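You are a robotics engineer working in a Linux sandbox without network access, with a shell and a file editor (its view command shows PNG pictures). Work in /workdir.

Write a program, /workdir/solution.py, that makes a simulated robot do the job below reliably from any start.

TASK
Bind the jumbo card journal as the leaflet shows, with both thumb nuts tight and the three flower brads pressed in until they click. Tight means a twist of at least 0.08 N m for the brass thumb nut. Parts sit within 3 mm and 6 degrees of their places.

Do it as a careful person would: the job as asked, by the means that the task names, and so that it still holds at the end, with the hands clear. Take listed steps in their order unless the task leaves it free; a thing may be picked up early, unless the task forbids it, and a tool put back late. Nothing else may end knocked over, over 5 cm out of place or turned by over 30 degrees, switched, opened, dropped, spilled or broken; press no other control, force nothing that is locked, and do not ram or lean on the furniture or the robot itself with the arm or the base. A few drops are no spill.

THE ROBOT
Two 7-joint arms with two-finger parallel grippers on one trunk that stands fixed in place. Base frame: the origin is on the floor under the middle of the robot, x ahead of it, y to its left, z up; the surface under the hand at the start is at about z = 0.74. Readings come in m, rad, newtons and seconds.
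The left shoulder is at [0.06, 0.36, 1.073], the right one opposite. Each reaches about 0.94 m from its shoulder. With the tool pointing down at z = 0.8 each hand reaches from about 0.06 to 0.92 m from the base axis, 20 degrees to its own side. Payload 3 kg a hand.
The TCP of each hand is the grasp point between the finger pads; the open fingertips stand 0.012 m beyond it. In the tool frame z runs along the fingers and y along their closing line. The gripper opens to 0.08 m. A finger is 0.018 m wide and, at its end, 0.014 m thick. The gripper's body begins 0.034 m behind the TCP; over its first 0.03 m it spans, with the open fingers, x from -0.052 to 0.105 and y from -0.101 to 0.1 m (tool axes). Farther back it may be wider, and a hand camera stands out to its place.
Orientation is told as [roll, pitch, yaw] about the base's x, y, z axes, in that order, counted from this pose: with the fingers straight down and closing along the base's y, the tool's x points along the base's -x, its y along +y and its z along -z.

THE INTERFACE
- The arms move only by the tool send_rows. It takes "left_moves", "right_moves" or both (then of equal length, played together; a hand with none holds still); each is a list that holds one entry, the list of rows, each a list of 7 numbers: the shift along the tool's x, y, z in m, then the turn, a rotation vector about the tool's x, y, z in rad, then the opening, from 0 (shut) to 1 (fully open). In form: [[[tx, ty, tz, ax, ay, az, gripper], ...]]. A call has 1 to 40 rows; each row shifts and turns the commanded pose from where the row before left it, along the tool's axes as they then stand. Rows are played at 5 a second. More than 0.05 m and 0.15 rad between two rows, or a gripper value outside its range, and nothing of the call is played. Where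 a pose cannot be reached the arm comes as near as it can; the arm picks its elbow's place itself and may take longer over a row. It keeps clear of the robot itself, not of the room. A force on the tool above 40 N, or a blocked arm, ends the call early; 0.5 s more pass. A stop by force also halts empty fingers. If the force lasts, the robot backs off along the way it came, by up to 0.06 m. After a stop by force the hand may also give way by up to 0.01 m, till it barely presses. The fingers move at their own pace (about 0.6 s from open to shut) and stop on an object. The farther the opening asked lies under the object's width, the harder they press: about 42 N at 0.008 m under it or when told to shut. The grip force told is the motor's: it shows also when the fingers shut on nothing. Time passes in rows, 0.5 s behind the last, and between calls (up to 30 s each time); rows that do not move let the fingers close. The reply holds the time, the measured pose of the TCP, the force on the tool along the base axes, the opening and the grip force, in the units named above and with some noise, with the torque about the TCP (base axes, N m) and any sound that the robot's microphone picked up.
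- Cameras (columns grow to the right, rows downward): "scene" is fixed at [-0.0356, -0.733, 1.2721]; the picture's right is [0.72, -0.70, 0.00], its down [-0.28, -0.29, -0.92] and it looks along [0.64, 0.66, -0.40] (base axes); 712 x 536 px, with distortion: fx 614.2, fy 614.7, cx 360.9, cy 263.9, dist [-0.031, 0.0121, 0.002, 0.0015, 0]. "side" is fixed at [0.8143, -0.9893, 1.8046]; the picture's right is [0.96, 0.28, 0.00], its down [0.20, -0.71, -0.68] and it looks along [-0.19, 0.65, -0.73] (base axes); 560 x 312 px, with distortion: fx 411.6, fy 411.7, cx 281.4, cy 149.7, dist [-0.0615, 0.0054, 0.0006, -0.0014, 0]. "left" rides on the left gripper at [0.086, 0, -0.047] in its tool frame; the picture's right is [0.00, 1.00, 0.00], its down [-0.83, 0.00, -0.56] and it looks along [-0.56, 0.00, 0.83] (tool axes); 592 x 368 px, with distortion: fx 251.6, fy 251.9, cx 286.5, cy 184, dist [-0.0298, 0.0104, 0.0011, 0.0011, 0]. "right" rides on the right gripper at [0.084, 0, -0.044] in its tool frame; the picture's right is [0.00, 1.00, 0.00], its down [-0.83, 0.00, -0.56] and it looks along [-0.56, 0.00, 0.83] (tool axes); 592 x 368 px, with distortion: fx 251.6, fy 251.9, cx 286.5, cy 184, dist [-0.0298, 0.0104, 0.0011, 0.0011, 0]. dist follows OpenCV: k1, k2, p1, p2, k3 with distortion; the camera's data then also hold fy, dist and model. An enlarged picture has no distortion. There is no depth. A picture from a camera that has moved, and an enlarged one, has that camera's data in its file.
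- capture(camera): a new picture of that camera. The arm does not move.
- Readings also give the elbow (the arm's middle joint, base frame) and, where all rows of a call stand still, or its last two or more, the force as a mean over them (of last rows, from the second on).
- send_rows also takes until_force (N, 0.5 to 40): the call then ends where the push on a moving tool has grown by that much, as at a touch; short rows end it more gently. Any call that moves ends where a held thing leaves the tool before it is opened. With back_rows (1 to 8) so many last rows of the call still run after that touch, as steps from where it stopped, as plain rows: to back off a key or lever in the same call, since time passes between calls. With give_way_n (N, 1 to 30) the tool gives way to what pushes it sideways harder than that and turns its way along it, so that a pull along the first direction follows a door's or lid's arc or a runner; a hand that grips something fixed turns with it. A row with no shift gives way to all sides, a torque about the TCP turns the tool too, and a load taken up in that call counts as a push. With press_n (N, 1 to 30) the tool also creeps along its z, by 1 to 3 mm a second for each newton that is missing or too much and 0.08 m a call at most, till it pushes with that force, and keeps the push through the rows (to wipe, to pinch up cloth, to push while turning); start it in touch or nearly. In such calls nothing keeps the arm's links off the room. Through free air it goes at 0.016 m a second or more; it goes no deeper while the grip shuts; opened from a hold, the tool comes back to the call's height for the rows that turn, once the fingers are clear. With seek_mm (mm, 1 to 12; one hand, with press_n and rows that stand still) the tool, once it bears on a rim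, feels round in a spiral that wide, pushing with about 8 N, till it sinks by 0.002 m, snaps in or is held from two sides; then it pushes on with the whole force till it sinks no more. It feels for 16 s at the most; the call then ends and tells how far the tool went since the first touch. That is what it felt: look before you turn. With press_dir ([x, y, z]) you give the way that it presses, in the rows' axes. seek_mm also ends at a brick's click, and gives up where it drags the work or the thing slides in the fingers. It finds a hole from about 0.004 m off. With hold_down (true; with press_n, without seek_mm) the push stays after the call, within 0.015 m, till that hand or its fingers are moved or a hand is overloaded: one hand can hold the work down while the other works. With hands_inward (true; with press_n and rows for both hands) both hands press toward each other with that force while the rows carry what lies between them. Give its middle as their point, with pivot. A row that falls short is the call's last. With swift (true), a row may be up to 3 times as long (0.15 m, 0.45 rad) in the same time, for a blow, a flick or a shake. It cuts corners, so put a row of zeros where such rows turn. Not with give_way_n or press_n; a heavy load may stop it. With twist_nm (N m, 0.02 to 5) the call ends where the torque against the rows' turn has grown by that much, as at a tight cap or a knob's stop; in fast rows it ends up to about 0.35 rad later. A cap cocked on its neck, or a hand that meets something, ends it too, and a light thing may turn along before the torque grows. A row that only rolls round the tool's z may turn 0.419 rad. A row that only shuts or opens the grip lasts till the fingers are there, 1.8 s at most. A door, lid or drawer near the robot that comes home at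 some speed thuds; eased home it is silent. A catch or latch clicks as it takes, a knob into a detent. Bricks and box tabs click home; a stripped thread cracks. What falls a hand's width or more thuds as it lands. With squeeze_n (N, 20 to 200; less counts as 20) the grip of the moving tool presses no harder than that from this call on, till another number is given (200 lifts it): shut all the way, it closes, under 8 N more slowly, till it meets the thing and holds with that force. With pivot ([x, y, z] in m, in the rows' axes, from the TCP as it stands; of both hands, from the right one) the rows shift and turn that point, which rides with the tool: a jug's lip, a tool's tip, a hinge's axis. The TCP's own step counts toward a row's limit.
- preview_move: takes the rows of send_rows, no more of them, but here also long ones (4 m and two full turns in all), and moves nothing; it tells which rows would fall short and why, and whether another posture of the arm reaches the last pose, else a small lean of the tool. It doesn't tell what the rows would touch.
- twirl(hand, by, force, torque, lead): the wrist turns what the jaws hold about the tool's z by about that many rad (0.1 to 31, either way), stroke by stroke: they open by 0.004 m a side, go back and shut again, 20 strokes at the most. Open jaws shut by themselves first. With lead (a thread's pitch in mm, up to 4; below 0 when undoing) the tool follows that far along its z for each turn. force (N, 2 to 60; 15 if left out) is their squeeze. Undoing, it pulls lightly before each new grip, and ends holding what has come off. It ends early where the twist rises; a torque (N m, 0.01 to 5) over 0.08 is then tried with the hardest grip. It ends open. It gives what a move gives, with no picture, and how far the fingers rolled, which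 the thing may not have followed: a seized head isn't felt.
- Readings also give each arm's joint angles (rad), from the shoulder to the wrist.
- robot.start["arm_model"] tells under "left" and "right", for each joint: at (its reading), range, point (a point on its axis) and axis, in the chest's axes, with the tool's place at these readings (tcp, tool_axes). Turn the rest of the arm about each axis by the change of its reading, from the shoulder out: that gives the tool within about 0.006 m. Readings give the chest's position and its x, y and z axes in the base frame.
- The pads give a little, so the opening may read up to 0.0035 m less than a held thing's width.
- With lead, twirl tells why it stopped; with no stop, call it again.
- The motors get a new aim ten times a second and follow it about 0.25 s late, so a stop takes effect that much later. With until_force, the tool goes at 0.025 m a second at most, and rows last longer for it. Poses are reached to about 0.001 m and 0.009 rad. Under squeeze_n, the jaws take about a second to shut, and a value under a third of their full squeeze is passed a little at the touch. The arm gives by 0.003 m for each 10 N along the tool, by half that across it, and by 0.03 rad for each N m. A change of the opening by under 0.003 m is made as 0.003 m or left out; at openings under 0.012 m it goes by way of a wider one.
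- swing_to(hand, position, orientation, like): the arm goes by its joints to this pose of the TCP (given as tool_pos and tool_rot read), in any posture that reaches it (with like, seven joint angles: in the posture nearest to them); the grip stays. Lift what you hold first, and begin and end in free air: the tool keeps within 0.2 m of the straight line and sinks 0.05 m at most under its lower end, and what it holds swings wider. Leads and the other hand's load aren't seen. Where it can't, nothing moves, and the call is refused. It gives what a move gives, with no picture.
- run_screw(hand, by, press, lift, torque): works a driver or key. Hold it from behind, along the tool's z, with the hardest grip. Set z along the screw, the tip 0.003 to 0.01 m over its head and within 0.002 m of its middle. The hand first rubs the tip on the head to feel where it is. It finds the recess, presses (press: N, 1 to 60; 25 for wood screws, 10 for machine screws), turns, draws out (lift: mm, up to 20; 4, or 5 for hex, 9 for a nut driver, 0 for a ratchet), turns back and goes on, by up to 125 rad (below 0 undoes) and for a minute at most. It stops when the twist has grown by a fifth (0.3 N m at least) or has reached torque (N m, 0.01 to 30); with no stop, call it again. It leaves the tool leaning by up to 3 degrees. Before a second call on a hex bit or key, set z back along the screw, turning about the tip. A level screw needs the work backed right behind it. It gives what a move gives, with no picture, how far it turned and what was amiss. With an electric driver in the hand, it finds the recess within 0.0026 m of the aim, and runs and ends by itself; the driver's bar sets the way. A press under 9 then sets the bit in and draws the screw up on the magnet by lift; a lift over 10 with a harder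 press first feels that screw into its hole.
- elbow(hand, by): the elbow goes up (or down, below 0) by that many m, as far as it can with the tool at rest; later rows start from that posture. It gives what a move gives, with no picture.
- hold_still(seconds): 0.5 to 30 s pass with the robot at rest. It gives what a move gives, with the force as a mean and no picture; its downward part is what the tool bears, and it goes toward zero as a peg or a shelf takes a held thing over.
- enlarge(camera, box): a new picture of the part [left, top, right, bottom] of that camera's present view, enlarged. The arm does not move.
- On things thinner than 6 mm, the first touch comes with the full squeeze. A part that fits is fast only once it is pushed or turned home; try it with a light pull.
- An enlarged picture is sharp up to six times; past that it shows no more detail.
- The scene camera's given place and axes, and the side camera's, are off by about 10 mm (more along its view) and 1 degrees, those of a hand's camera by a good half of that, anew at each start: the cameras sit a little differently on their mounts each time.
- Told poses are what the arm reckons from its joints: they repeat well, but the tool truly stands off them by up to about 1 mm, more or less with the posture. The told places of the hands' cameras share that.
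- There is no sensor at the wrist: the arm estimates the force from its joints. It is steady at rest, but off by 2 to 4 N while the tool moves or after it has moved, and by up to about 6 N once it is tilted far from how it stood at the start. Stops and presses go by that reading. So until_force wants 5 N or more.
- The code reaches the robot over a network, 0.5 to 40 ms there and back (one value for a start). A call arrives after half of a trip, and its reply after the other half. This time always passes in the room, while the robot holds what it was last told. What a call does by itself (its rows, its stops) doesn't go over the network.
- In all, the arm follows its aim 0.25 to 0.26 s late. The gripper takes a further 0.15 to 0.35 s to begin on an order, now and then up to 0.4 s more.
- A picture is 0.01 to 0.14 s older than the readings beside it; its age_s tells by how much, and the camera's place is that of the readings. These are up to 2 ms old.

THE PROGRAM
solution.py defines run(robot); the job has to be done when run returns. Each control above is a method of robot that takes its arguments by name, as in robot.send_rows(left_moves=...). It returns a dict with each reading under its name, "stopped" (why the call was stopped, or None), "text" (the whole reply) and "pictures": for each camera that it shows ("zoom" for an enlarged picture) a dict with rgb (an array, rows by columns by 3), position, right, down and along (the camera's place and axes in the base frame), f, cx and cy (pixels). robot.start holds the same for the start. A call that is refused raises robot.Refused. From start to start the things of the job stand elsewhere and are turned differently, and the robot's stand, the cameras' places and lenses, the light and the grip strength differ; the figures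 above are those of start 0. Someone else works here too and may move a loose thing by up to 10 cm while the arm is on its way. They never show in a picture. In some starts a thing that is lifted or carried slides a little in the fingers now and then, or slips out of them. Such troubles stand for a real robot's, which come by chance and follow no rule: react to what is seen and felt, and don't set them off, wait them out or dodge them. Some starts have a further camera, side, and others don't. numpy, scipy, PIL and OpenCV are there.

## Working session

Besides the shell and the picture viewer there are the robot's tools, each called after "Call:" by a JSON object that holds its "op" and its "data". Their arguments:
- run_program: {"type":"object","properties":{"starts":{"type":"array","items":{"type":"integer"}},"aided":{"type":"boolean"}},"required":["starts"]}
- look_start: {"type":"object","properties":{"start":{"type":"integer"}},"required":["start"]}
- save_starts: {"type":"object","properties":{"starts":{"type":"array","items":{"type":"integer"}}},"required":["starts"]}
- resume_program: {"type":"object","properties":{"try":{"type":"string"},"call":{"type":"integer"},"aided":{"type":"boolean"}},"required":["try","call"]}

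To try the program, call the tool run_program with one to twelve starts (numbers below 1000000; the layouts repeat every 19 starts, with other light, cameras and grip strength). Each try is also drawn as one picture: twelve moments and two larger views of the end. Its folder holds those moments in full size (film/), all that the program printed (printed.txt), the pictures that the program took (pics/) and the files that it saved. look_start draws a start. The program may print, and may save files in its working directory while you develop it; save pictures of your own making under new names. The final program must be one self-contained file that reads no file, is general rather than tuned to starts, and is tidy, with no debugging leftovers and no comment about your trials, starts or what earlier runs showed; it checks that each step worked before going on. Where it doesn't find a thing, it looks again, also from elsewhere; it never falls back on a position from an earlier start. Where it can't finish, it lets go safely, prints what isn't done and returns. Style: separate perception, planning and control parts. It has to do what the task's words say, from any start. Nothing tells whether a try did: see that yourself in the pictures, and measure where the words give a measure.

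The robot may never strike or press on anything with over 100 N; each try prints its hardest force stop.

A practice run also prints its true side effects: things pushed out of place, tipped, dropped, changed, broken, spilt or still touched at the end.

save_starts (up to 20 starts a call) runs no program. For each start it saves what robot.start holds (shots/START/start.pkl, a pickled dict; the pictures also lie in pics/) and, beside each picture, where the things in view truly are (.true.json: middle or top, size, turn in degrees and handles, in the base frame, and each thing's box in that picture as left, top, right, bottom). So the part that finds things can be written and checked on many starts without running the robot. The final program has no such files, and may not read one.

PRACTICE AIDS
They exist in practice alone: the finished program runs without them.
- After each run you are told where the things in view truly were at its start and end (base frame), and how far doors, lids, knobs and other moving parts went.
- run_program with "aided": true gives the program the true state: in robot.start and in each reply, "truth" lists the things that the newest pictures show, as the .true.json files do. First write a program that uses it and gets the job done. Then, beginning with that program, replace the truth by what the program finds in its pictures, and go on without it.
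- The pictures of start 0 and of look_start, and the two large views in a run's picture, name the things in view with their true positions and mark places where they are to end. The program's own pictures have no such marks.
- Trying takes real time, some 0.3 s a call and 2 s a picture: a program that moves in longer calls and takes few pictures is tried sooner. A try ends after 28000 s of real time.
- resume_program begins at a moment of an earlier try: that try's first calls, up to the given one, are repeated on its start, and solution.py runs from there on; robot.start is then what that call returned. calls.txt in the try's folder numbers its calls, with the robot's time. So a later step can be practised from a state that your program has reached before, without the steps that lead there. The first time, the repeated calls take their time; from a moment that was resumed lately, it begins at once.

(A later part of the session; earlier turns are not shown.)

View /workdir/pics/m_b.png

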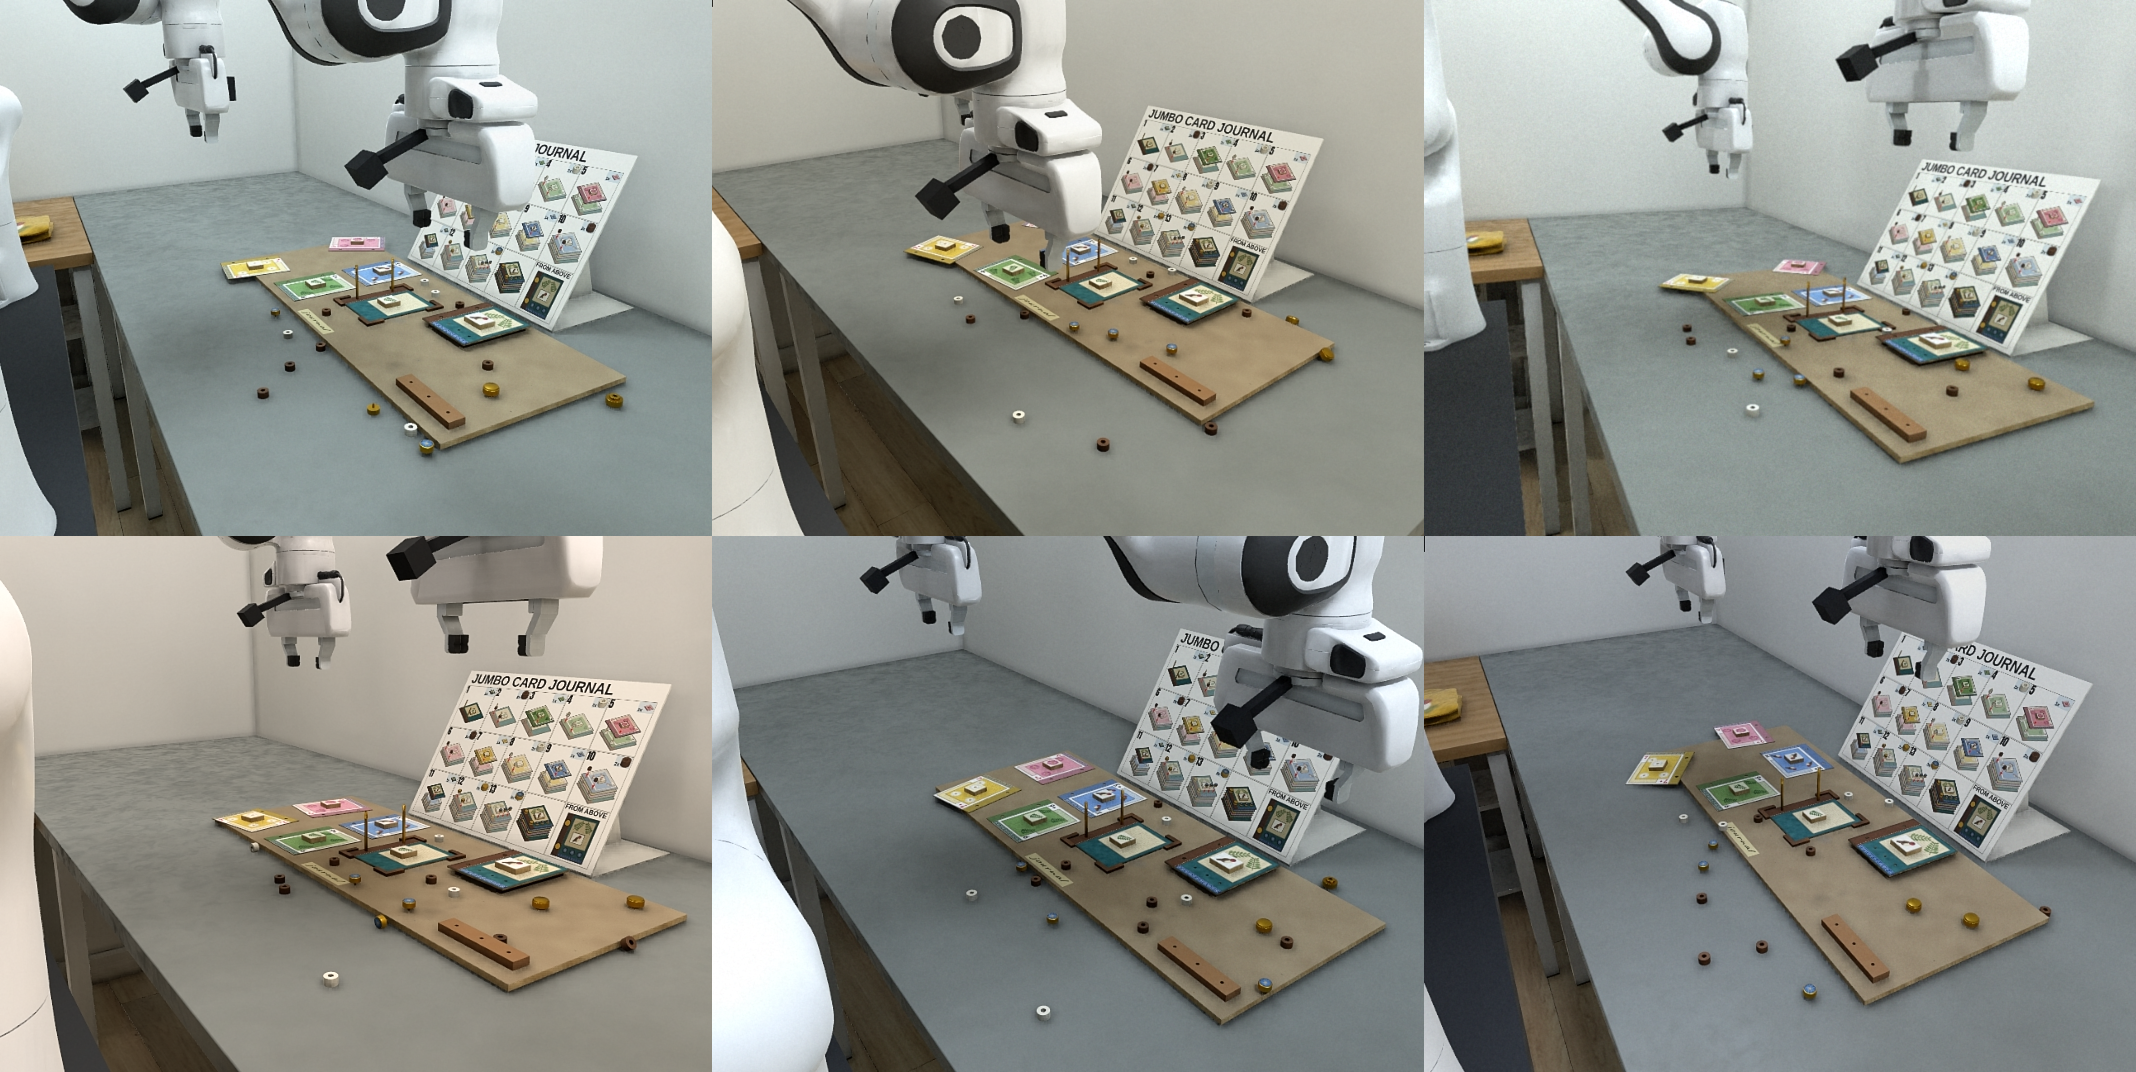

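```bash
cd /workdir; python3 - <<'E'
import json,glob,pickle
for s in range(20):
    T={}
    for f in glob.glob(f'/workdir/shots/{s}/pics/*.true.json'):
        for t in json.load(open(f))['things']:
            T[(t['name'],tuple(t.get('centre',t.get('top',[]))))]=t
    d=pickle.load(open(f'shots/{s}/start.pkl','rb'))
    print('---',s,list(d['pictures']),d['left_tool_pos'],d['right_tool_pos'],d['left_tool_rot'],d['chest position'],d['pictures']['scene']['position'], 'minz',min(t['foot_top_z'][0] for t in T.values()))
    xs=[k[1][0] for k in T]; ys=[k[1][1] for k in T]
    print('   x',min(xs),max(xs),'y',min(ys),max(ys))
    for k in sorted(T):
        t=T[k]
        if t['tilt']>0 or 'cover' in k[0]: print('  ',t['name'],t['centre'],t['yaw'],t['tilt'])
E
```

```text
--- 0 ['scene', 'right', 'left', 'side'] [0.664, 0.1313, 1.0547] [0.519, -0.3657, 1.0739] [0.0, 0.0, 0.0] [-0.0002, 0.0, 1.0729] [-0.0356 -0.733   1.2721] minz 0.74
   x 0.464 0.871 y -0.413 0.282
   front cover [0.787, -0.18, 0.764] -90.0 0
   green fern page [0.549, 0.11, 0.753] -78.0 7
--- 1 ['scene', 'right', 'left', 'side'] [0.565, 0.1858, 1.075] [0.4812, -0.2767, 1.0262] [0.0, 0.0, 0.0] [0.0, 0.0002, 1.073] [0.3308 0.7024 1.2619] minz 0.736
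   x 0.477 0.837 y -0.462 0.244
   brass thumb nut [0.723, -0.462, 0.75] -1.0 90
   front cover [0.837, -0.23, 0.764] -90.0 0
   green fern page [0.612, 0.035, 0.755] 174.0 10
--- 2 ['scene', 'right', 'left', 'side'] [0.5449, 0.1057, 1.0918] [0.4577, -0.3876, 1.0398] [0.0, 0.0, 0.0] [0.0, 0.0, 1.0729] [ 0.2187 -0.8308  1.113 ] minz 0.74
   x 0.478 0.857 y -0.419 0.228
   front cover [0.787, -0.23, 0.764] -90.0 0
--- 3 ['scene', 'right', 'left', 'side'] [0.5392, 0.1538, 1.0545] [0.4873, -0.3676, 1.0181] [0.0, 0.0, 0.0] [-0.0001, -0.0001, 1.073] [ 0.2337 -0.8682  1.2012] minz 0.74
   x 0.395 0.881 y -0.357 0.327
   front cover [0.787, -0.18, 0.764] -90.0 0
   green fern page [0.558, 0.155, 0.754] 15.0 8
   pink aster page [0.873, 0.321, 0.754] -146.0 7
   white spacer bead [0.881, -0.083, 0.744] -154.0 180
--- 4 ['scene', 'right', 'left', 'side'] [0.6086, 0.1314, 0.9886] [0.593, -0.3086, 1.0073] [0.0, 0.0, 0.0] [0.0002, 0.0, 1.0729] [ 0.0433 -0.6374  1.2351] minz 0.74
   x 0.458 0.783 y -0.346 0.359
   front cover [0.737, -0.13, 0.764] -90.0 0
--- 5 ['scene', 'right', 'left', 'side'] [0.5636, 0.2604, 1.0803] [0.5275, -0.1822, 1.039] [0.004, -0.002, 0.002] [-0.0, 0.0001, 1.073] [ 0.1889 -0.7139  1.2323] minz 0.74
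   x 0.441 0.853 y -0.264 0.432
   front cover [0.787, -0.08, 0.764] -90.0 0
--- 6 ['scene', 'right', 'left', 'side'] [0.4078, 0.0473, 1.0479] [0.5315, -0.4259, 0.992] [0.0, 0.0, 0.0] [0.0, -0.0001, 1.0731] [ 0.1709 -0.9197  1.16  ] minz 0.74
   x 0.383 0.785 y -0.479 0.257
   brass thumb nut [0.758, -0.479, 0.747] -168.0 180
   front cover [0.737, -0.23, 0.764] -90.0 0
--- 7 ['scene', 'right', 'left', 'side'] [0.5591, 0.0321, 1.041] [0.3879, -0.3397, 0.9923] [0.0, 0.0, 0.002] [-0.0, -0.0, 1.0728] [ 0.0536 -0.8443  1.227 ] minz 0.737
   x 0.397 0.876 y -0.463 0.244
   brass thumb nut [0.876, -0.369, 0.749] 165.0 27
   front cover [0.787, -0.23, 0.764] -90.0 0
--- 8 ['scene', 'right', 'left', 'side'] [0.5439, 0.3481, 0.989] [0.5704, -0.1885, 1.068] [0.0, 0.0, 0.002] [-0.0001, 0.0, 1.0729] [ 0.171  -0.6704  1.0911] minz 0.737
   x 0.419 0.824 y -0.162 0.483
   front cover [0.737, -0.03, 0.764] -90.0 0
   white spacer bead [0.824, 0.058, 0.747] 94.0 90
--- 9 ['scene', 'right', 'left', 'side'] [0.5937, 0.1701, 1.0382] [0.5147, -0.3086, 1.0714] [0.0, 0.0, 0.002] [-0.0, 0.0, 1.0731] [ 0.0645 -0.7805  1.0771] minz 0.737
   x 0.384 0.759 y -0.357 0.331
   brown spacer bead [0.691, -0.357, 0.748] -16.0 49
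   front cover [0.737, -0.13, 0.764] -90.0 0
   white spacer bead [0.502, 0.192, 0.747] -83.0 90
--- 10 ['scene', 'right', 'left', 'side'] [0.4831, 0.2155, 1.0912] [0.5841, -0.3503, 1.0274] [0.0, 0.0, 0.0] [-0.0001, -0.0, 1.0728] [ 0.0718 -0.7302  1.2835] minz 0.74
   x 0.366 0.84 y -0.305 0.328
   brass thumb nut [0.84, -0.243, 0.747] 70.0 180
   front cover [0.737, -0.13, 0.764] -90.0 0
--- 11 ['scene', 'right', 'left', 'side'] [0.5751, 0.2306, 1.0538] [0.6393, -0.2498, 1.0903] [0.0, 0.002, 0.002] [-0.0001, -0.0002, 1.0731] [ 0.1784 -0.8098  1.3126] minz 0.74
   x 0.381 0.825 y -0.385 0.338
   front cover [0.737, -0.18, 0.764] -90.0 0
   yellow daisy page [0.498, 0.272, 0.754] 144.0 6
--- 12 ['scene', 'right', 'left', 'side'] [0.6005, 0.1719, 1.0581] [0.5987, -0.3519, 1.0363] [0.0, 0.0, 0.0] [0.0, -0.0, 1.0732] [ 0.3899 -0.7834  1.125 ] minz 0.74
   x 0.465 0.863 y -0.32 0.385
   brown spacer bead [0.652, -0.32, 0.744] 21.0 180
   front cover [0.787, -0.08, 0.764] -90.0 0
--- 13 ['scene', 'right', 'left', 'side'] [0.582, 0.2215, 1.0726] [0.6092, -0.323, 0.994] [0.0, 0.0, 0.0] [-0.0001, -0.0002, 1.0728] [ 0.0558 -0.7747  1.0855] minz 0.74
   x 0.373 0.809 y -0.303 0.357
   front cover [0.737, -0.13, 0.764] -90.0 0
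--- 14 ['scene', 'right', 'left', 'side'] [0.6407, 0.2058, 1.0936] [0.4562, -0.2911, 1.0375] [0.0, 0.0, 0.002] [0.0, -0.0001, 1.073] [ 0.2331 -0.8559  1.1055] minz 0.74
   x 0.388 0.863 y -0.398 0.321
   front cover [0.787, -0.18, 0.764] -90.0 0
   yellow daisy page [0.55, 0.289, 0.754] -55.0 6
--- 15 ['scene', 'right', 'left', 'side'] [0.654, 0.2433, 1.0704] [0.5054, -0.2305, 1.0321] [0.0, 0.0, 0.0] [0.0001, -0.0, 1.0729] [-0.1565 -0.8018  1.3111] minz 0.74
   x 0.452 0.923 y -0.329 0.407
   brown spacer bead [0.623, -0.329, 0.744] -43.0 180
   front cover [0.837, -0.08, 0.764] -90.0 0
   pink aster page [0.923, 0.386, 0.754] -19.0 7
--- 16 ['scene', 'right', 'left', 'side'] [0.5915, 0.3524, 0.9913] [0.5154, -0.2243, 1.0769] [0.0, 0.0, 0.0] [0.0, -0.0, 1.073] [ 0.1793 -0.6356  1.2067] minz 0.737
   x 0.499 0.861 y -0.261 0.486
   brown spacer bead [0.554, 0.184, 0.747] 88.0 90
   front cover [0.787, -0.03, 0.764] -90.0 0
   green fern page [0.557, 0.292, 0.754] 18.0 8
   white spacer bead [0.554, 0.041, 0.747] 92.0 90
--- 17 ['scene', 'right', 'left', 'side'] [0.5477, 0.2189, 1.0643] [0.4925, -0.2557, 1.0674] [0.0, 0.0, 0.002] [0.0001, -0.0001, 1.073] [ 0.2786 -0.7673  1.1249] minz 0.74
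   x 0.452 0.802 y -0.276 0.369
   front cover [0.737, -0.13, 0.764] -90.0 0
--- 18 ['scene', 'right', 'left', 'side'] [0.6426, 0.1713, 1.077] [0.5111, -0.3511, 1.0299] [0.0, 0.0, 0.0] [-0.0001, -0.0, 1.073] [0.1298 0.6881 1.2223] minz 0.74
   x 0.457 0.839 y -0.373 0.314
   front cover [0.787, -0.18, 0.764] -90.0 0
--- 19 ['scene', 'right', 'left', 'side'] [0.6713, 0.1423, 1.0291] [0.5557, -0.3615, 1.0245] [0.0, 0.002, 0.0] [-0.0, 0.0, 1.073] [ 0.0275 -0.8327  1.1302] minz 0.74
   x 0.464 0.871 y -0.413 0.282
   front cover [0.787, -0.18, 0.764] -90.0 0
   green fern page [0.549, 0.11, 0.753] -78.0 7
```

```bash
mkdir -p /workdir/dev; cd /workdir; cat > dev/base0.py <<'E'
import numpy as np, cv2, pickle, time
from scipy.spatial.transform import Rotation as Rot
R0=np.diag([-1.,1,-1])
def rpy2R(r): return Rot.from_euler('xyz',r).as_matrix()@R0
def R2rpy(R): return Rot.from_matrix(R@R0).as_euler('xyz')
class Arm:
    def __init__(s,robot,hand):
        s.r=robot; s.h=hand; s.upd(robot.start); s.p=s.mp.copy(); s.R=s.mR.copy(); s.g=robot.start[hand+'_finger_gap']/0.08
    def upd(s,d):
        s.mp=np.array(d[s.h+'_tool_pos']); s.mR=rpy2R(d[s.h+'_tool_rot']); s.last=d
    def rows(s,p,R,g,step=0.04,astep=0.12):
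        rv=Rot.from_matrix(s.R.T@R).as_rotvec()
        n=max(1,int(np.ceil(max(np.linalg.norm(p-s.p)/step,np.linalg.norm(rv)/astep))))
        out=[];Rc=s.R
        for i in range(n):
            out.append([*(Rc.T@(p-s.p)/n),*(rv/n),g]); Rc=Rc@Rot.from_rotvec(rv/n).as_matrix()
        return [[float(v) for v in r] for r in out]
    def go(s,p=None,R=None,g=None,step=0.04,astep=0.12,still=0,**k):
        p=s.p if p is None else np.array(p,float); R=s.R if R is None else R; g=s.g if g is None else g
        rows=s.rows(p,R,min(g,1),step,astep)+[[0,0,0,0,0,0,min(g,1)]]*still
        for i in range(0,len(rows),40):
            d=s.r.send_rows(**{s.h+'_moves':[rows[i:i+40]]},**k); s.upd(d)
            if d['stopped']: break
        s.g=g
        if d['stopped']: print('STOP',d['stopped']); s.p=s.mp.copy(); s.R=s.mR.copy()
        else: s.p=p; s.R=R
        return d
E
cat dev/base0.py > solution.py; cat >> solution.py <<'E'
def run(robot):
    L=Arm(robot,'left');R=Arm(robot,'right')
    print(robot.start.get('truth'))
    t=time.time()
    d=L.go([0.74,0.02,1.08],rpy2R([0,-0.45,0]))
    print(time.time()-t,d['text'],list(d['pictures']),[k for k in d])
    t=time.time()
    d=robot.capture(camera='left'); print(time.time()-t,d['text'],list(d['pictures']))
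    for i in range(3):
      for j in range(3):
        t=time.time()
        d=robot.enlarge(camera='left',box=[110+j*120,40+i*95,110+j*120+140,40+i*95+110]); p=d['pictures']['zoom']
        print(time.time()-t,{k:(v if k!='rgb' else v.shape) for k,v in p.items()})
    print(d['text'])
    for box in ([0,0,592,368],[0,0,296,184],[100,100,200,200],[100,100,130,130],[100,0,200,368]):
        t=time.time()
        d=robot.enlarge(camera='left',box=box); p=d['pictures']['zoom']
        print(time.time()-t,box,d['time_s'] if 'time_s' in d else None,{k:(v if k!='rgb' else v.shape) for k,v in p.items()})
E
```

```text
(no output)
```

Call:
{"op": "run_program", "data": {"starts": [0], "aided": true}}

```text
start 0: the program ran to its end; ended at 2 s after 16 calls; force stops 0; side effects: none; picture: runs/002_start0/film.png
truly, at the start (base frame, m): brown spacer bead middle [0.685, -0.13, 0.754], turned -90.0 degrees; brown spacer bead middle [0.57, -0.091, 0.754], turned -130.0 degrees; green fern page middle [0.549, 0.11, 0.753], turned -78.0 degrees; white spacer bead middle [0.685, -0.214, 0.754], turned -90.0 degrees; white spacer bead middle [0.605, -0.029, 0.754], turned -178.0 degrees; pink aster page middle [0.787, 0.25, 0.755], turned -90.0 degrees; brown spacer bead middle [0.871, -0.413, 0.744], turned 63.0 degrees; brown spacer bead middle [0.523, -0.102, 0.744], turned 71.0 degrees; yellow daisy page middle [0.572, 0.282, 0.755], turned 83.0 degrees; white spacer bead middle [0.685, -0.172, 0.754], turned -90.0 degrees; white spacer bead middle [0.467, -0.059, 0.744], turned -45.0 degrees; blue finch page middle [0.787, 0.115, 0.755], turned -90.0 degrees; brown spacer bead middle [0.464, -0.167, 0.744], turned 93.0 degrees; brown spacer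 bead middle [0.487, -0.24, 0.744], turned 51.0 degrees; front cover middle [0.787, -0.18, 0.764], turned -90.0 degrees; brass thumb nut middle [0.813, -0.364, 0.757], turned 95.0 degrees
truly, at the end (base frame, m): brown spacer bead middle [0.685, -0.13, 0.754], turned -90.0 degrees; brown spacer bead middle [0.57, -0.091, 0.754], turned -130.0 degrees; green fern page middle [0.549, 0.11, 0.753], turned -78.0 degrees; white spacer bead middle [0.685, -0.214, 0.754], turned -90.0 degrees; white spacer bead middle [0.605, -0.029, 0.754], turned -178.0 degrees; pink aster page middle [0.787, 0.25, 0.755], turned -90.0 degrees; brown spacer bead middle [0.871, -0.413, 0.744], turned 63.0 degrees; brown spacer bead middle [0.523, -0.102, 0.744], turned 71.0 degrees; yellow daisy page middle [0.572, 0.282, 0.755], turned 83.0 degrees; white spacer bead middle [0.685, -0.172, 0.754], turned -90.0 degrees; white spacer bead middle [0.467, -0.059, 0.744], turned -45.0 degrees; blue finch page middle [0.787, 0.115, 0.755], turned -90.0 degrees; brown spacer bead middle [0.464, -0.167, 0.744], turned 93.0 degrees; brown spacer bead middle [0.487, -0.24, 0.744], turned 51.0 degrees; front cover middle [0.787, -0.18, 0.764], turned -90.0 degrees; brass thumb nut middle [0.813, -0.364, 0.757], turned 95.0 degrees
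.5034, 0.0012, 0.8641]), 'along': array([ 0.8641, -0.0029, -0.5034]), 'f': 843.0, 'cx': -156.1, 'cy': 167.0, 'age_s': 0.021, 'rgb': (373, 592, 3)}
0.2569446563720703 {'position': array([0.6413, 0.0203, 1.0854]), 'right': array([ 0.0021,  1.    , -0.0026]), 'down': array([0.5035, 0.0011, 0.8641]), 'along': array([ 0.8641, -0.0031, -0.5035]), 'f': 834.1, 'cx': 655.1, 'cy': -152.4, 'age_s': 0.041, 'rgb': (373, 592, 3)}
0.28680872917175293 {'position': array([0.6413, 0.0203, 1.0854]), 'right': array([ 0.0022,  1.    , -0.0026]), 'down': array([0.5035, 0.0011, 0.8641]), 'along': array([ 0.8641, -0.0032, -0.5035]), 'f': 843.6, 'cx': 250.6, 'cy': -154.2, 'age_s': 0.017, 'rgb': (373, 592, 3)}
0.24699711799621582 {'position': array([0.6416, 0.0203, 1.0853]), 'right': array([ 0.002 ,  1.    , -0.0028]), 'down': array([0.5036, 0.0014, 0.864 ]), 'along': array([ 0.864 , -0.0032, -0.5036]), 'f': 837.2, 'cx': -153.6, 'cy': -153.1, 'age_s': 0.027, 'rgb': (373, 592, 3)}
3.33 times; it has an f, cx and cy of its own
0.29103755950927734 [0, 0, 592, 368] None {'position': array([0.6416, 0.0203, 1.0853]), 'right': array([ 0.0021,  1.    , -0.0029]), 'down': array([0.5036, 0.0014, 0.864 ]), 'along': array([ 0.864 , -0.0033, -0.5036]), 'f': 246.3, 'cx': 287.6, 'cy': 187.3, 'age_s': 0.037, 'rgb': (373, 592, 3)}
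0.27581024169921875 [0, 0, 296, 184] None {'position': array([0.6416, 0.0203, 1.0853]), 'right': array([ 0.0021,  1.    , -0.0029]), 'down': array([0.5035, 0.0014, 0.864 ]), 'along': array([ 0.864 , -0.0033, -0.5035]), 'f': 490.6, 'cx': 573.4, 'cy': 370.5, 'age_s': 0.014, 'rgb': (373, 592, 3)}
0.2843437194824219 [100, 100, 200, 200] None {'position': array([0.6416, 0.0203, 1.0853]), 'right': array([ 0.0022,  1.    , -0.003 ]), 'down': array([0.5035, 0.0015, 0.864 ]), 'along': array([ 0.864 , -0.0034, -0.5035]), 'f': 923.7, 'cx': 804.3, 'cy': 314.1, 'age_s': 0.024, 'rgb': (373, 592, 3)}
0.2315816879272461 [100, 100, 130, 130] None {'position': array([0.6416, 0.0203, 1.0852]), 'right': array([ 0.0022,  1.    , -0.003 ]), 'down': array([0.5034, 0.0015, 0.8641]), 'along': array([ 0.8641, -0.0034, -0.5034]), 'f': 3047.8, 'cx': 2408.6, 'cy': 1036.5, 'age_s': 0.034, 'rgb': (373, 592, 3)}
0.2594759464263916 [100, 0, 200, 368] None {'position': array([0.6416, 0.0204, 1.0852]), 'right': array([ 0.0022,  1.    , -0.0031]), 'down': array([0.5032, 0.0016, 0.8642]), 'along': array([ 0.8642, -0.0035, -0.5032]), 'f': 249.8, 'cx': 309.3, 'cy': 187.2, 'age_s': 0.021, 'rgb': (373, 592, 3)}
```

```bash
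cd /workdir; ls runs runs/002_start0 runs/002_start0/pics; cut -c1-1500 runs/002_start0/printed.txt | head -60; cat runs/002_start0/calls.txt | cut -c1-200
```

```text
runs:
002_start0

runs/002_start0:
calls.txt
film
film.png
pics
printed.txt
solution.py

runs/002_start0/pics:
000_left.json
000_left.png
000_right.json
000_right.png
000_scene.json
000_scene.png
000_side.json
000_side.png
002_left.json
002_left.png
003_zoom.json
003_zoom.png
004_zoom.json
004_zoom.png
005_zoom.json
005_zoom.png
006_zoom.json
006_zoom.png
007_zoom.json
007_zoom.png
008_zoom.json
008_zoom.png
009_zoom.json
009_zoom.png
010_zoom.json
010_zoom.png
011_zoom.json
011_zoom.png
012_zoom.json
012_zoom.png
013_zoom.json
013_zoom.png
014_zoom.json
014_zoom.png
015_zoom.json
015_zoom.png
016_zoom.json
016_zoom.png
[{'name': 'brown spacer bead', 'centre': [0.685, -0.13, 0.754], 'size': [0.015, 0.015, 0.009], 'yaw': -90.0, 'tilt': 0, 'foot_top_z': [0.75, 0.759]}, {'name': 'brown spacer bead', 'centre': [0.57, -0.091, 0.754], 'size': [0.015, 0.015, 0.009], 'yaw': -130.0, 'tilt': 0, 'foot_top_z': [0.75, 0.759]}, {'name': 'green fern page', 'centre': [0.549, 0.11, 0.753], 'size': [0.104, 0.124, 0.01], 'yaw': -78.0, 'tilt': 7, 'foot_top_z': [0.74, 0.767]}, {'name': 'white spacer bead', 'centre': [0.685, -0.214, 0.754], 'size': [0.015, 0.015, 0.009], 'yaw': -90.0, 'tilt': 0, 'foot_top_z': [0.75, 0.759]}, {'name': 'white spacer bead', 'centre': [0.605, -0.029, 0.754], 'size': [0.015, 0.015, 0.009], 'yaw': -178.0, 'tilt': 0, 'foot_top_z': [0.75, 0.759]}, {'name': 'pink aster page', 'centre': [0.787, 0.25, 0.755], 'size': [0.104, 0.124, 0.01], 'yaw': -90.0, 'tilt': 0, 'foot_top_z': [0.75, 0.76]}, {'name': 'brown spacer bead', 'centre': [0.871, -0.413, 0.744], 'size': [0.015, 0.015, 0.009], 'yaw': 63.0, 'tilt':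 0, 'foot_top_z': [0.74, 0.749]}, {'name': 'brown spacer bead', 'centre': [0.523, -0.102, 0.744], 'size': [0.015, 0.015, 0.009], 'yaw': 71.0, 'tilt': 0, 'foot_top_z': [0.74, 0.749]}, {'name': 'yellow daisy page', 'centre': [0.572, 0.282, 0.755], 'size': [0.104, 0.124, 0.01], 'yaw': 83.0, 'tilt': 0, 'foot_top_z': [0.75, 0.761]}, {'name': 'white spacer bead', 'centre': [0.685, -0.172, 0.754], 'size': [0.015, 0.015, 0.009], 'yaw': -90.0, 'tilt': 0, 'foot_top_z': [0.75, 0.759]}, {'name': 'white
0.7397878170013428 time_s: 1.4
left_tool_pos: [0.7389, 0.0202, 1.0807]
left_tool_rot: [-0.002, -0.445, 0.001]
left_contact_force: [-1.9, -1.9, -1.4]
left_wrist_torque: [0.13, -0.48, 0.18]
left_finger_gap: 0.08
left_gripper_force: 0.0
left_joint angles: [0.504, 0.464, -0.01, 1.525, -0.288, 0.775, 0.665]
left_elbow: [0.2489, 0.2572, 1.318]
right_tool_pos: [0.5188, -0.3656, 1.074]
right_tool_rot: [0.0, 0.0, 0.0]
right_contact_force: [-2.3, 1.5, -0.4]
right_wrist_torque: [-0.14, -0.19, 0.01]
right_finger_gap: 0.08
right_gripper_force: 0.0
right_joint angles: [-0.03, -0.265, 0.017, 2.356, 0.005, 1.052, -0.016]
right_elbow: [0.0571, -0.3582, 1.4]
left joints allow a turn about the tool's z of: [4.538, -1.92]
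chest position: [-0.0004, 0.0002, 1.0729]
chest axes: [[1.0, -0.0001, 0.0002], [0.0001, 1.0, -0.0002], [-0.0002, 0.0002, 1.0]] [] ['stopped', 'text', 'time_s', 'left_tool_pos', 'left_tool_rot', 'left_contact_force', 'left_wrist_torque', 'left_finger_gap', 'left_gripper_force', 'left_joint angles', 'left_elbow', 'right_tool_pos', 'right_tool_rot', 'right_contact_force', 'right_wrist_torque', 'right_finger_gap', 'right_gripper_force', 'right_joint angles', 'right_elbow', "left joints allow a turn about the tool's z of", 'chest position', 'chest axes', 'truth', 'pictures']
0.4722440242767334 taken ['left']
0.3181624412536621 {'position': array([0.6414, 0.0207, 1.0859]), 'right': array([ 0.0011,  1.    , -0.0025]), 'down': array([0.5034, 0.0016, 0.8641]), 'along': array([ 0.8641, -0.0022, -0.5034]), 'f': 830.4, 'cx': 654.0, 'cy': 485.4, 'age_s': 0.027, 'rgb': (373, 592, 3)}
0.268568754196167 {'position': array([0.6414, 0.0207, 1.0859]), 'right': array([ 0.0011,  1.    , -0.0025]), 'down': array([0.5034, 0.0016, 0.8641]), 'along': array([ 0.8641, -0.0022, -0.5034]), 'f': 841.1, 'cx': 250.6, 'cy': 486.9, 'age_s': 0.027, 'rgb': (373, 592, 3)}
0.290435791015625 {'position': array([0.6414, 0.0207, 1.0858]), 'right': array([ 0.0013,  1.    , -0.0025]), 'down': array([0.5034, 0.0015, 0.8641]), 'along': array([ 0.8641, -0.0024, -0.5034]), 'f': 832.3, 'cx': -151.8, 'cy': 485.6, 'age_s': 0.014, 'rgb': (373, 592, 3)}
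0.29784727096557617 {'position': array([0.6414, 0.0206, 1.0858]), 'right': array([ 0.0015,  1.    , -0.0025]), 'down': array([0.5033, 0.0014, 0.8641]), 'along': array([ 0.8641, -0.0026, -0.5033]), 'f': 842.4, 'cx': 657.4, 'cy': 166.8, 'age_s': 0.024, 'rgb': (373, 592, 3)}
0.2515904903411865 {'position': array([0.6414, 0.0205, 1.0856]), 'right': array([ 0.0018,  1.    , -0.0026]), 'down': array([0.5034, 0.0013, 0.8641]), 'along': array([ 0.8641, -0.0028, -0.5034]), 'f': 851.4, 'cx': 250.1, 'cy': 166.3, 'age_s': 0.044, 'rgb': (373, 592, 3)}
0.2611196041107178 {'position': array([0.6414, 0.0204, 1.0855]), 'right': array([ 0.0019,  1.    , -0.0026]), 'down': array([0.5034, 0.0012, 0.8641]), 'along': array([ 0.8641, -0.0029, -0.5034]), 'f': 843.0, 'cx': -156.1, 'cy': 167.0, 'age_s': 0.021, 'rgb': (373, 592, 3)}
0.2569446563720703 {'position': array([0.6413, 0.0203, 1.0854]), 'right': array([ 0.0021,  1.    , -0.0026]), 'down': array([0.5035, 0.0011, 0.8641]), 'along': array([ 0.8641, -0.0031, -0.5035]), 'f': 834.1, 'cx': 655.1, 'cy': -152.4, 'age_s': 0.041, 'rgb': (373, 592, 3)}
0.28680872917175293 {'position': array([0.6413, 0.0203, 1.0854]), 'right': array([ 0.0022,  1.    , -0.0026]), 'down': array([0.5035, 0.0011, 0.8641]), 'along': array([ 0.8641, -0.0032, -0.5035]), 'f': 843.6, 'cx': 250.6, 'cy': -154.2, 'age_s': 0.017, 'rgb': (373, 592, 3)}
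0.24699711799621582 {'position': array([0.6416, 0.0203, 1.0853]), 'right': array([ 0.002 ,  1.    , -0.0028]), 'down': array([0.5036, 0.0014, 0.864 ]), 'along': array([ 0.864 , -0.0032, -0.5036]), 'f': 837.2, 'cx': -153.6, 'cy': -153.1, 'age_s': 0.027, 'rgb': (373, 592, 3)}
3.33 times; it has an f, cx and cy of its own
0.29103755950927734 [0, 0, 592, 368] None {'position': array([0.6416, 0.0203, 1.0853]), 'right': array([ 0.0021,  1.    , -0.0029]), 'down': array([0.5036, 0.0014, 0.864 ]), 'along': array([ 0.864 , -0.0033, -0.5036]), 'f': 246.3, 'cx': 287.6, 'cy': 187.3, 'age_s': 0.037, 'rgb': (373, 592, 3)}
0.27581024169921875 [0, 0, 296, 184] None {'position': array([0.6416, 0.0203, 1.0853]), 'right': array([ 0.0021,  1.    , -0.0029]), 'down': array([0.5035, 0.0014, 0.864 ]), 'along': array([ 0.864 , -0.0033, -0.5035]), 'f': 490.6, 'cx': 573.4, 'cy': 370.5, 'age_s': 0.014, 'rgb': (373, 592, 3)}
0.2843437194824219 [100, 100, 200, 200] None {'position': array([0.6416, 0.0203, 1.0853]), 'right': array([ 0.0022,  1.    , -0.003 ]), 'down': array([0.5035, 0.0015, 0.864 ]), 'along': array([ 0.864 , -0.0034, -0.5035]), 'f': 923.7, 'cx': 804.3, 'cy': 314.1, 'age_s': 0.024, 'rgb': (373, 592, 3)}
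0.2315816879272461 [100, 100, 130, 130] None {'position': array([0.6416, 0.0203, 1.0852]), 'right': array([ 0.0022,  1.    , -0.003 ]), 'down': array([0.5034, 0.0015, 0.8641]), 'along': array([ 0.8641, -0.0034, -0.5034]), 'f': 3047.8, 'cx': 2408.6, 'cy': 1036.5, 'age_s': 0.034, 'rgb': (373, 592, 3)}
0.2594759464263916 [100, 0, 200, 368] None {'position': array([0.6416, 0.0204, 1.0852]), 'right': array([ 0.0022,  1.    , -0.0031]), 'down': array([0.5032, 0.0016, 0.8642]), 'along': array([ 0.8642, -0.0035, -0.5032]), 'f': 249.8, 'cx': 309.3, 'cy': 187.2, 'age_s': 0.021, 'rgb': (373, 592, 3)}
1 1.4 s send_rows
2 1.4 s capture
3 1.4 s enlarge
4 1.4 s enlarge
5 1.4 s enlarge
6 1.4 s enlarge
7 1.4 s enlarge
8 1.4 s enlarge
9 1.5 s enlarge
10 1.5 s enlarge
11 1.5 s enlarge
12 1.5 s enlarge
13 1.5 s enlarge
14 1.5 s enlarge
15 1.5 s enlarge
16 1.6 s enlarge
```

```bash
cd /workdir; cat > dev/mont.py <<'E'
import sys,cv2,numpy as np
def mont(files,out,cols=3,rot=False,scale=1,label=True):
    ims=[]
    for f in files:
        im=cv2.imread(f) if isinstance(f,str) else f
        if rot: im=im[::-1,::-1].copy()
        if ims and im.shape!=ims0: im=cv2.resize(im,ims0[1::-1])
        ims0=im.shape
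        if scale!=1: im=cv2.resize(im,None,fx=scale,fy=scale,interpolation=cv2.INTER_AREA if scale<1 else cv2.INTER_CUBIC)
        if label and isinstance(f,str): cv2.putText(im,f.split('/')[-1][:-4],(3,14),0,0.5,(0,255,255),1)
        ims.append(im)
    while len(ims)%cols: ims.append(ims[0]*0)
    cv2.imwrite(out,np.vstack([np.hstack(ims[i:i+cols]) for i in range(0,len(ims),cols)]))
if __name__=='__main__':
    import argparse
    a=argparse.ArgumentParser();a.add_argument('files',nargs='+');a.add_argument('-o',default='/workdir/pics/m.png');a.add_argument('-c',type=int,default=3);a.add_argument('-r',action='store_true');a.add_argument('-s',type=float,default=1)
    a=a.parse_args();mont(a.files,a.o,a.c,a.r,a.s)
E
P=runs/002_start0/pics; python3 dev/mont.py -r $P/{011,010,009,008,007,006,005,004,003}_zoom.png
```

```text
(no output)
```

View /workdir/pics/m.png

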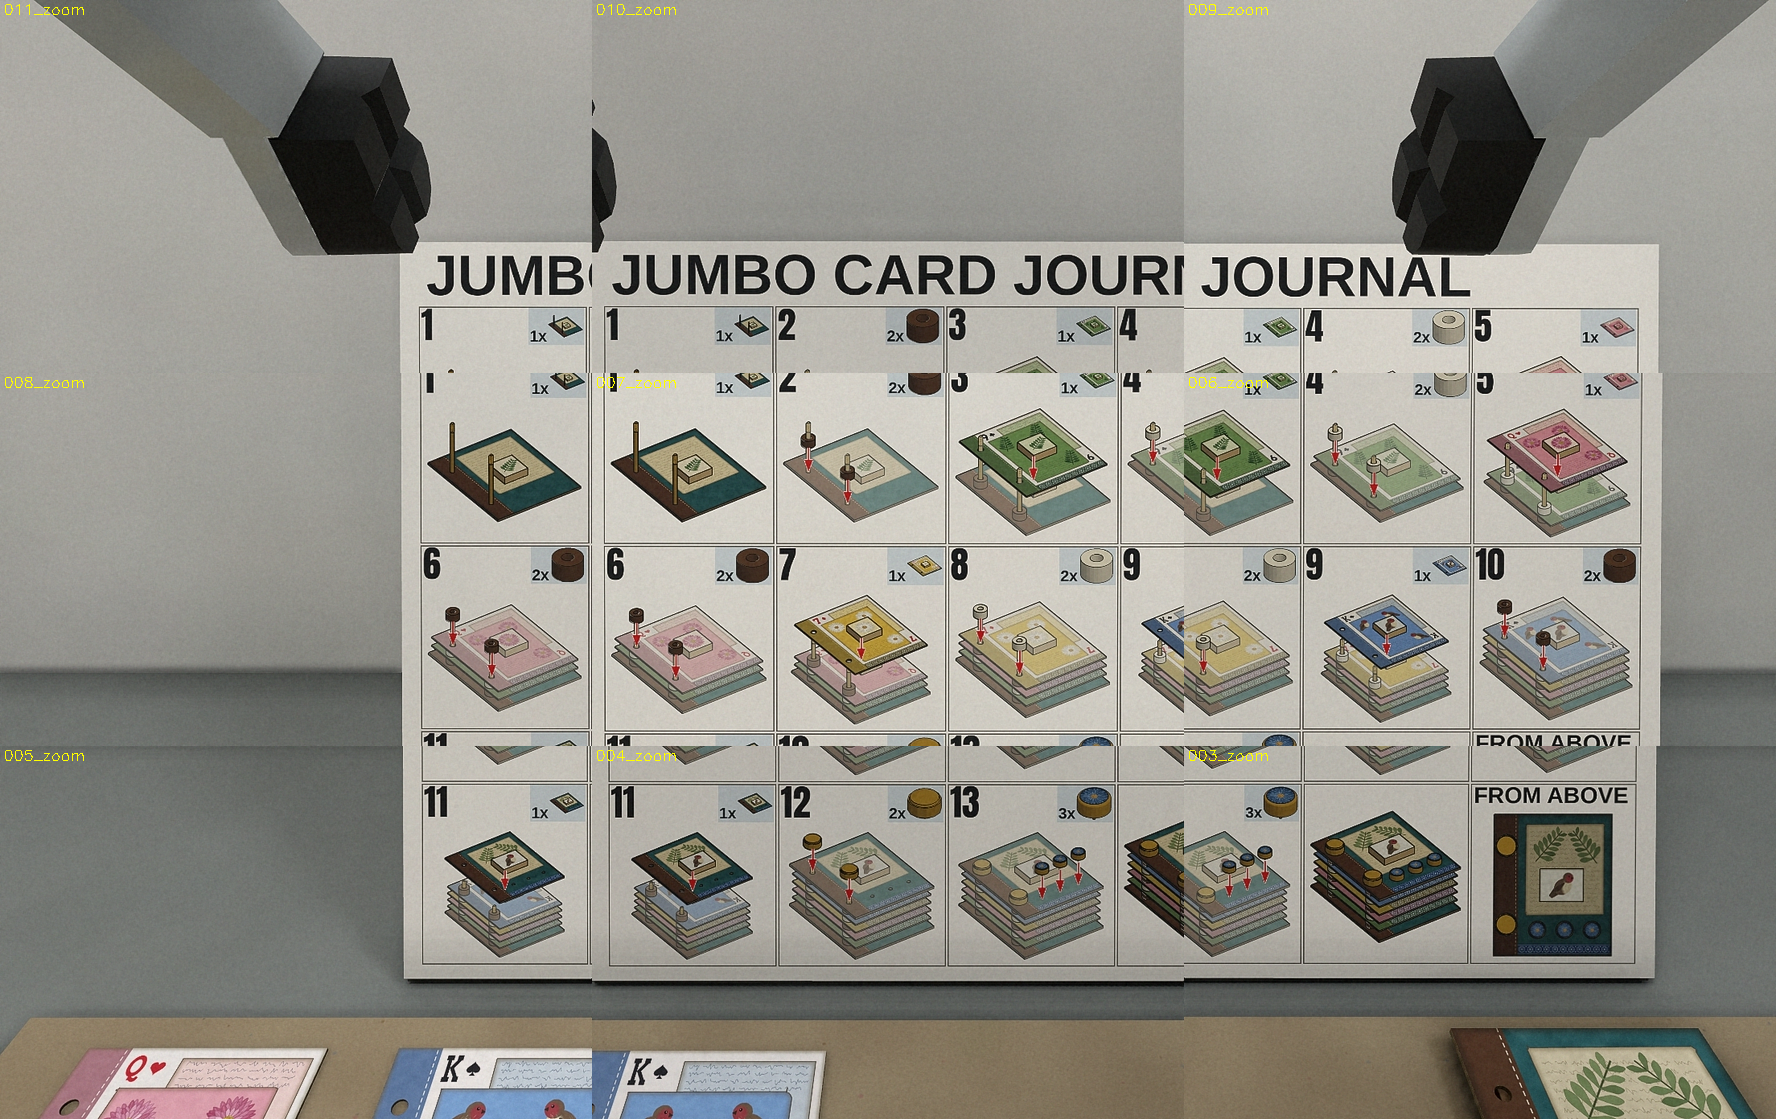

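```bash
cd /workdir; cat >> dev/base0.py <<'E'
CAMR=np.array([[0,1,0],[-0.8266,0,-0.5628],[-0.5628,0,0.8266]]).T
def zoom(robot,arm,P,rad):
    pic=robot.start['pictures'][arm.h]
    Rs=rpy2R(robot.start[arm.h+'_tool_rot']); t=Rs.T@(pic['position']-np.array(robot.start[arm.h+'_tool_pos']))
    Rc=arm.mR@CAMR; c=arm.mp+arm.mR@t
    q=Rc.T@(np.array(P)-c)
    u=pic['cx']+pic['f']*q[0]/q[2]; v=pic['cy']+pic['f']*q[1]/q[2]; h=max(pic['f']*rad/q[2],30); w=h*1.6
    u=np.clip(u,w,592-w); v=np.clip(v,h,368-h)
    return robot.enlarge(camera=arm.h,box=[int(max(0,u-w)),int(max(0,v-h)),int(min(592,u+w)),int(min(368,v+h))])
def view(robot,arm,P,dist,pitch,yaw,off=0.0):
    R=rpy2R([0,pitch,yaw]); a=R@(CAMR@np.array([0,np.sin(off),np.cos(off)]))
    c=np.array(P)-a*dist
    return arm.go(c-R@np.array([0.085,0,-0.045]),R,still=3)
E
python3 - <<'E'
import pickle,numpy as np
d=pickle.load(open('/workdir/shots/0/start.pkl','rb'))
def bp(c,u,v,z):
    p=d['pictures'][c]; r=p['along']+p['right']*(u-p['cx'])/p['f']+p['down']*(v-p['cy'])/p['f']
    return (p['position']+r*(z-p['position'][2])/r[2]).round(3)
print(bp('left',182,133,0.755),bp('left',35,37,0.755),bp('right',311,139,0.76),bp('right',428,105,0.745),bp('right',284,190,0.755),bp('right',300,114,0.745))
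E
cat dev/base0.py > solution.py; cat >> solution.py <<'E'
def run(robot):
    L=Arm(robot,'left');R=Arm(robot,'right')
    for P,dist,pitch,yaw,off,rads in (([0.72,-0.02,0.76],0.25,0.595,0,0,[0.09]),([0.787,0.115,0.755],0.25,0.595,0,0,[0.07]),([0.787,0.25,0.755],0.25,0.595,0,0,[0.07]),([0.72,0.02,0.78],0.16,-0.2,-1.5,0.25,[0.06]),([0.787,0.115,0.755],0.17,-0.2,-1.,0.25,[0.04])):
        view(robot,L,P,dist,pitch,yaw,off)
        for r in rads: zoom(robot,L,P,r)
    L.go([0.55,0.35,1.0],rpy2R([0,0,0]))
    for P,dist,pitch,yaw,off,rads in (([0.787,-0.18,0.76],0.25,0.595,0,0,[0.075]),([0.787,-0.18,0.76],0.18,-0.2,0,0.25,[0.05]),([0.813,-0.364,0.757],0.14,-0.1,0,0.2,[0.02]),([0.585,-0.33,0.757],0.15,-0.1,0,0.1,[0.06]),([0.585,-0.19,0.757],0.14,-0.1,0,0.2,[0.03]),([0.685,-0.172,0.757],0.14,-0.1,0,0.2,[0.035]),([0.545,-0.15,0.747],0.14,-0.1,0,0.2,[0.03])):
        view(robot,R,P,dist,pitch,yaw,off)
        for r in rads: zoom(robot,R,P,r)
E
```

```text
[ 0.724 -0.021  0.755] [ 0.602 -0.168  0.755] [ 0.595 -0.328  0.76 ] [ 0.548 -0.156  0.745] [ 0.695 -0.37   0.755] [ 0.561 -0.345  0.745]
```

Call:
{"op": "run_program", "data": {"starts": [0], "aided": true}}

```text
start 0: the program ran to its end; ended at 29 s after 25 calls; force stops 0; side effects: none; picture: runs/003_start0/film.png
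truly, at the start (base frame, m): brown spacer bead middle [0.685, -0.13, 0.754], turned -90.0 degrees; brown spacer bead middle [0.57, -0.091, 0.754], turned -130.0 degrees; green fern page middle [0.549, 0.11, 0.753], turned -78.0 degrees; white spacer bead middle [0.685, -0.214, 0.754], turned -90.0 degrees; white spacer bead middle [0.605, -0.029, 0.754], turned -178.0 degrees; pink aster page middle [0.787, 0.25, 0.755], turned -90.0 degrees; brown spacer bead middle [0.871, -0.413, 0.744], turned 63.0 degrees; brown spacer bead middle [0.523, -0.102, 0.744], turned 71.0 degrees; yellow daisy page middle [0.572, 0.282, 0.755], turned 83.0 degrees; white spacer bead middle [0.685, -0.172, 0.754], turned -90.0 degrees; white spacer bead middle [0.467, -0.059, 0.744], turned -45.0 degrees; blue finch page middle [0.787, 0.115, 0.755], turned -90.0 degrees; brown spacer bead middle [0.464, -0.167, 0.744], turned 93.0 degrees; brown spacer bead middle [0.487, -0.24, 0.744], turned 51.0 degrees; front cover middle [0.787, -0.18, 0.764], turned -90.0 degrees; brass thumb nut middle [0.813, -0.364, 0.757], turned 95.0 degrees
truly, at the end (base frame, m): brown spacer bead middle [0.685, -0.13, 0.754], turned -90.0 degrees; brown spacer bead middle [0.57, -0.091, 0.754], turned -130.0 degrees; green fern page middle [0.549, 0.11, 0.753], turned -78.0 degrees; white spacer bead middle [0.685, -0.214, 0.754], turned -90.0 degrees; white spacer bead middle [0.605, -0.029, 0.754], turned -178.0 degrees; pink aster page middle [0.787, 0.25, 0.755], turned -90.0 degrees; brown spacer bead middle [0.871, -0.413, 0.744], turned 63.0 degrees; brown spacer bead middle [0.523, -0.102, 0.744], turned 71.0 degrees; yellow daisy page middle [0.572, 0.282, 0.755], turned 83.0 degrees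; white spacer bead middle [0.685, -0.172, 0.754], turned -90.0 degrees; white spacer bead middle [0.467, -0.059, 0.744], turned -45.0 degrees; blue finch page middle [0.787, 0.115, 0.755], turned -90.0 degrees; brown spacer bead middle [0.464, -0.167, 0.744], turned 93.0 degrees; brown spacer bead middle [0.487, -0.24, 0.744], turned 51.0 degrees; front cover middle [0.787, -0.18, 0.764], turned -90.0 degrees; brass thumb nut middle [0.813, -0.364, 0.757], turned 95.0 degrees
```

```bash
cd /workdir; python3 dev/mont.py -r runs/003_start0/pics/*zoom.png
```

```text
(no output)
```

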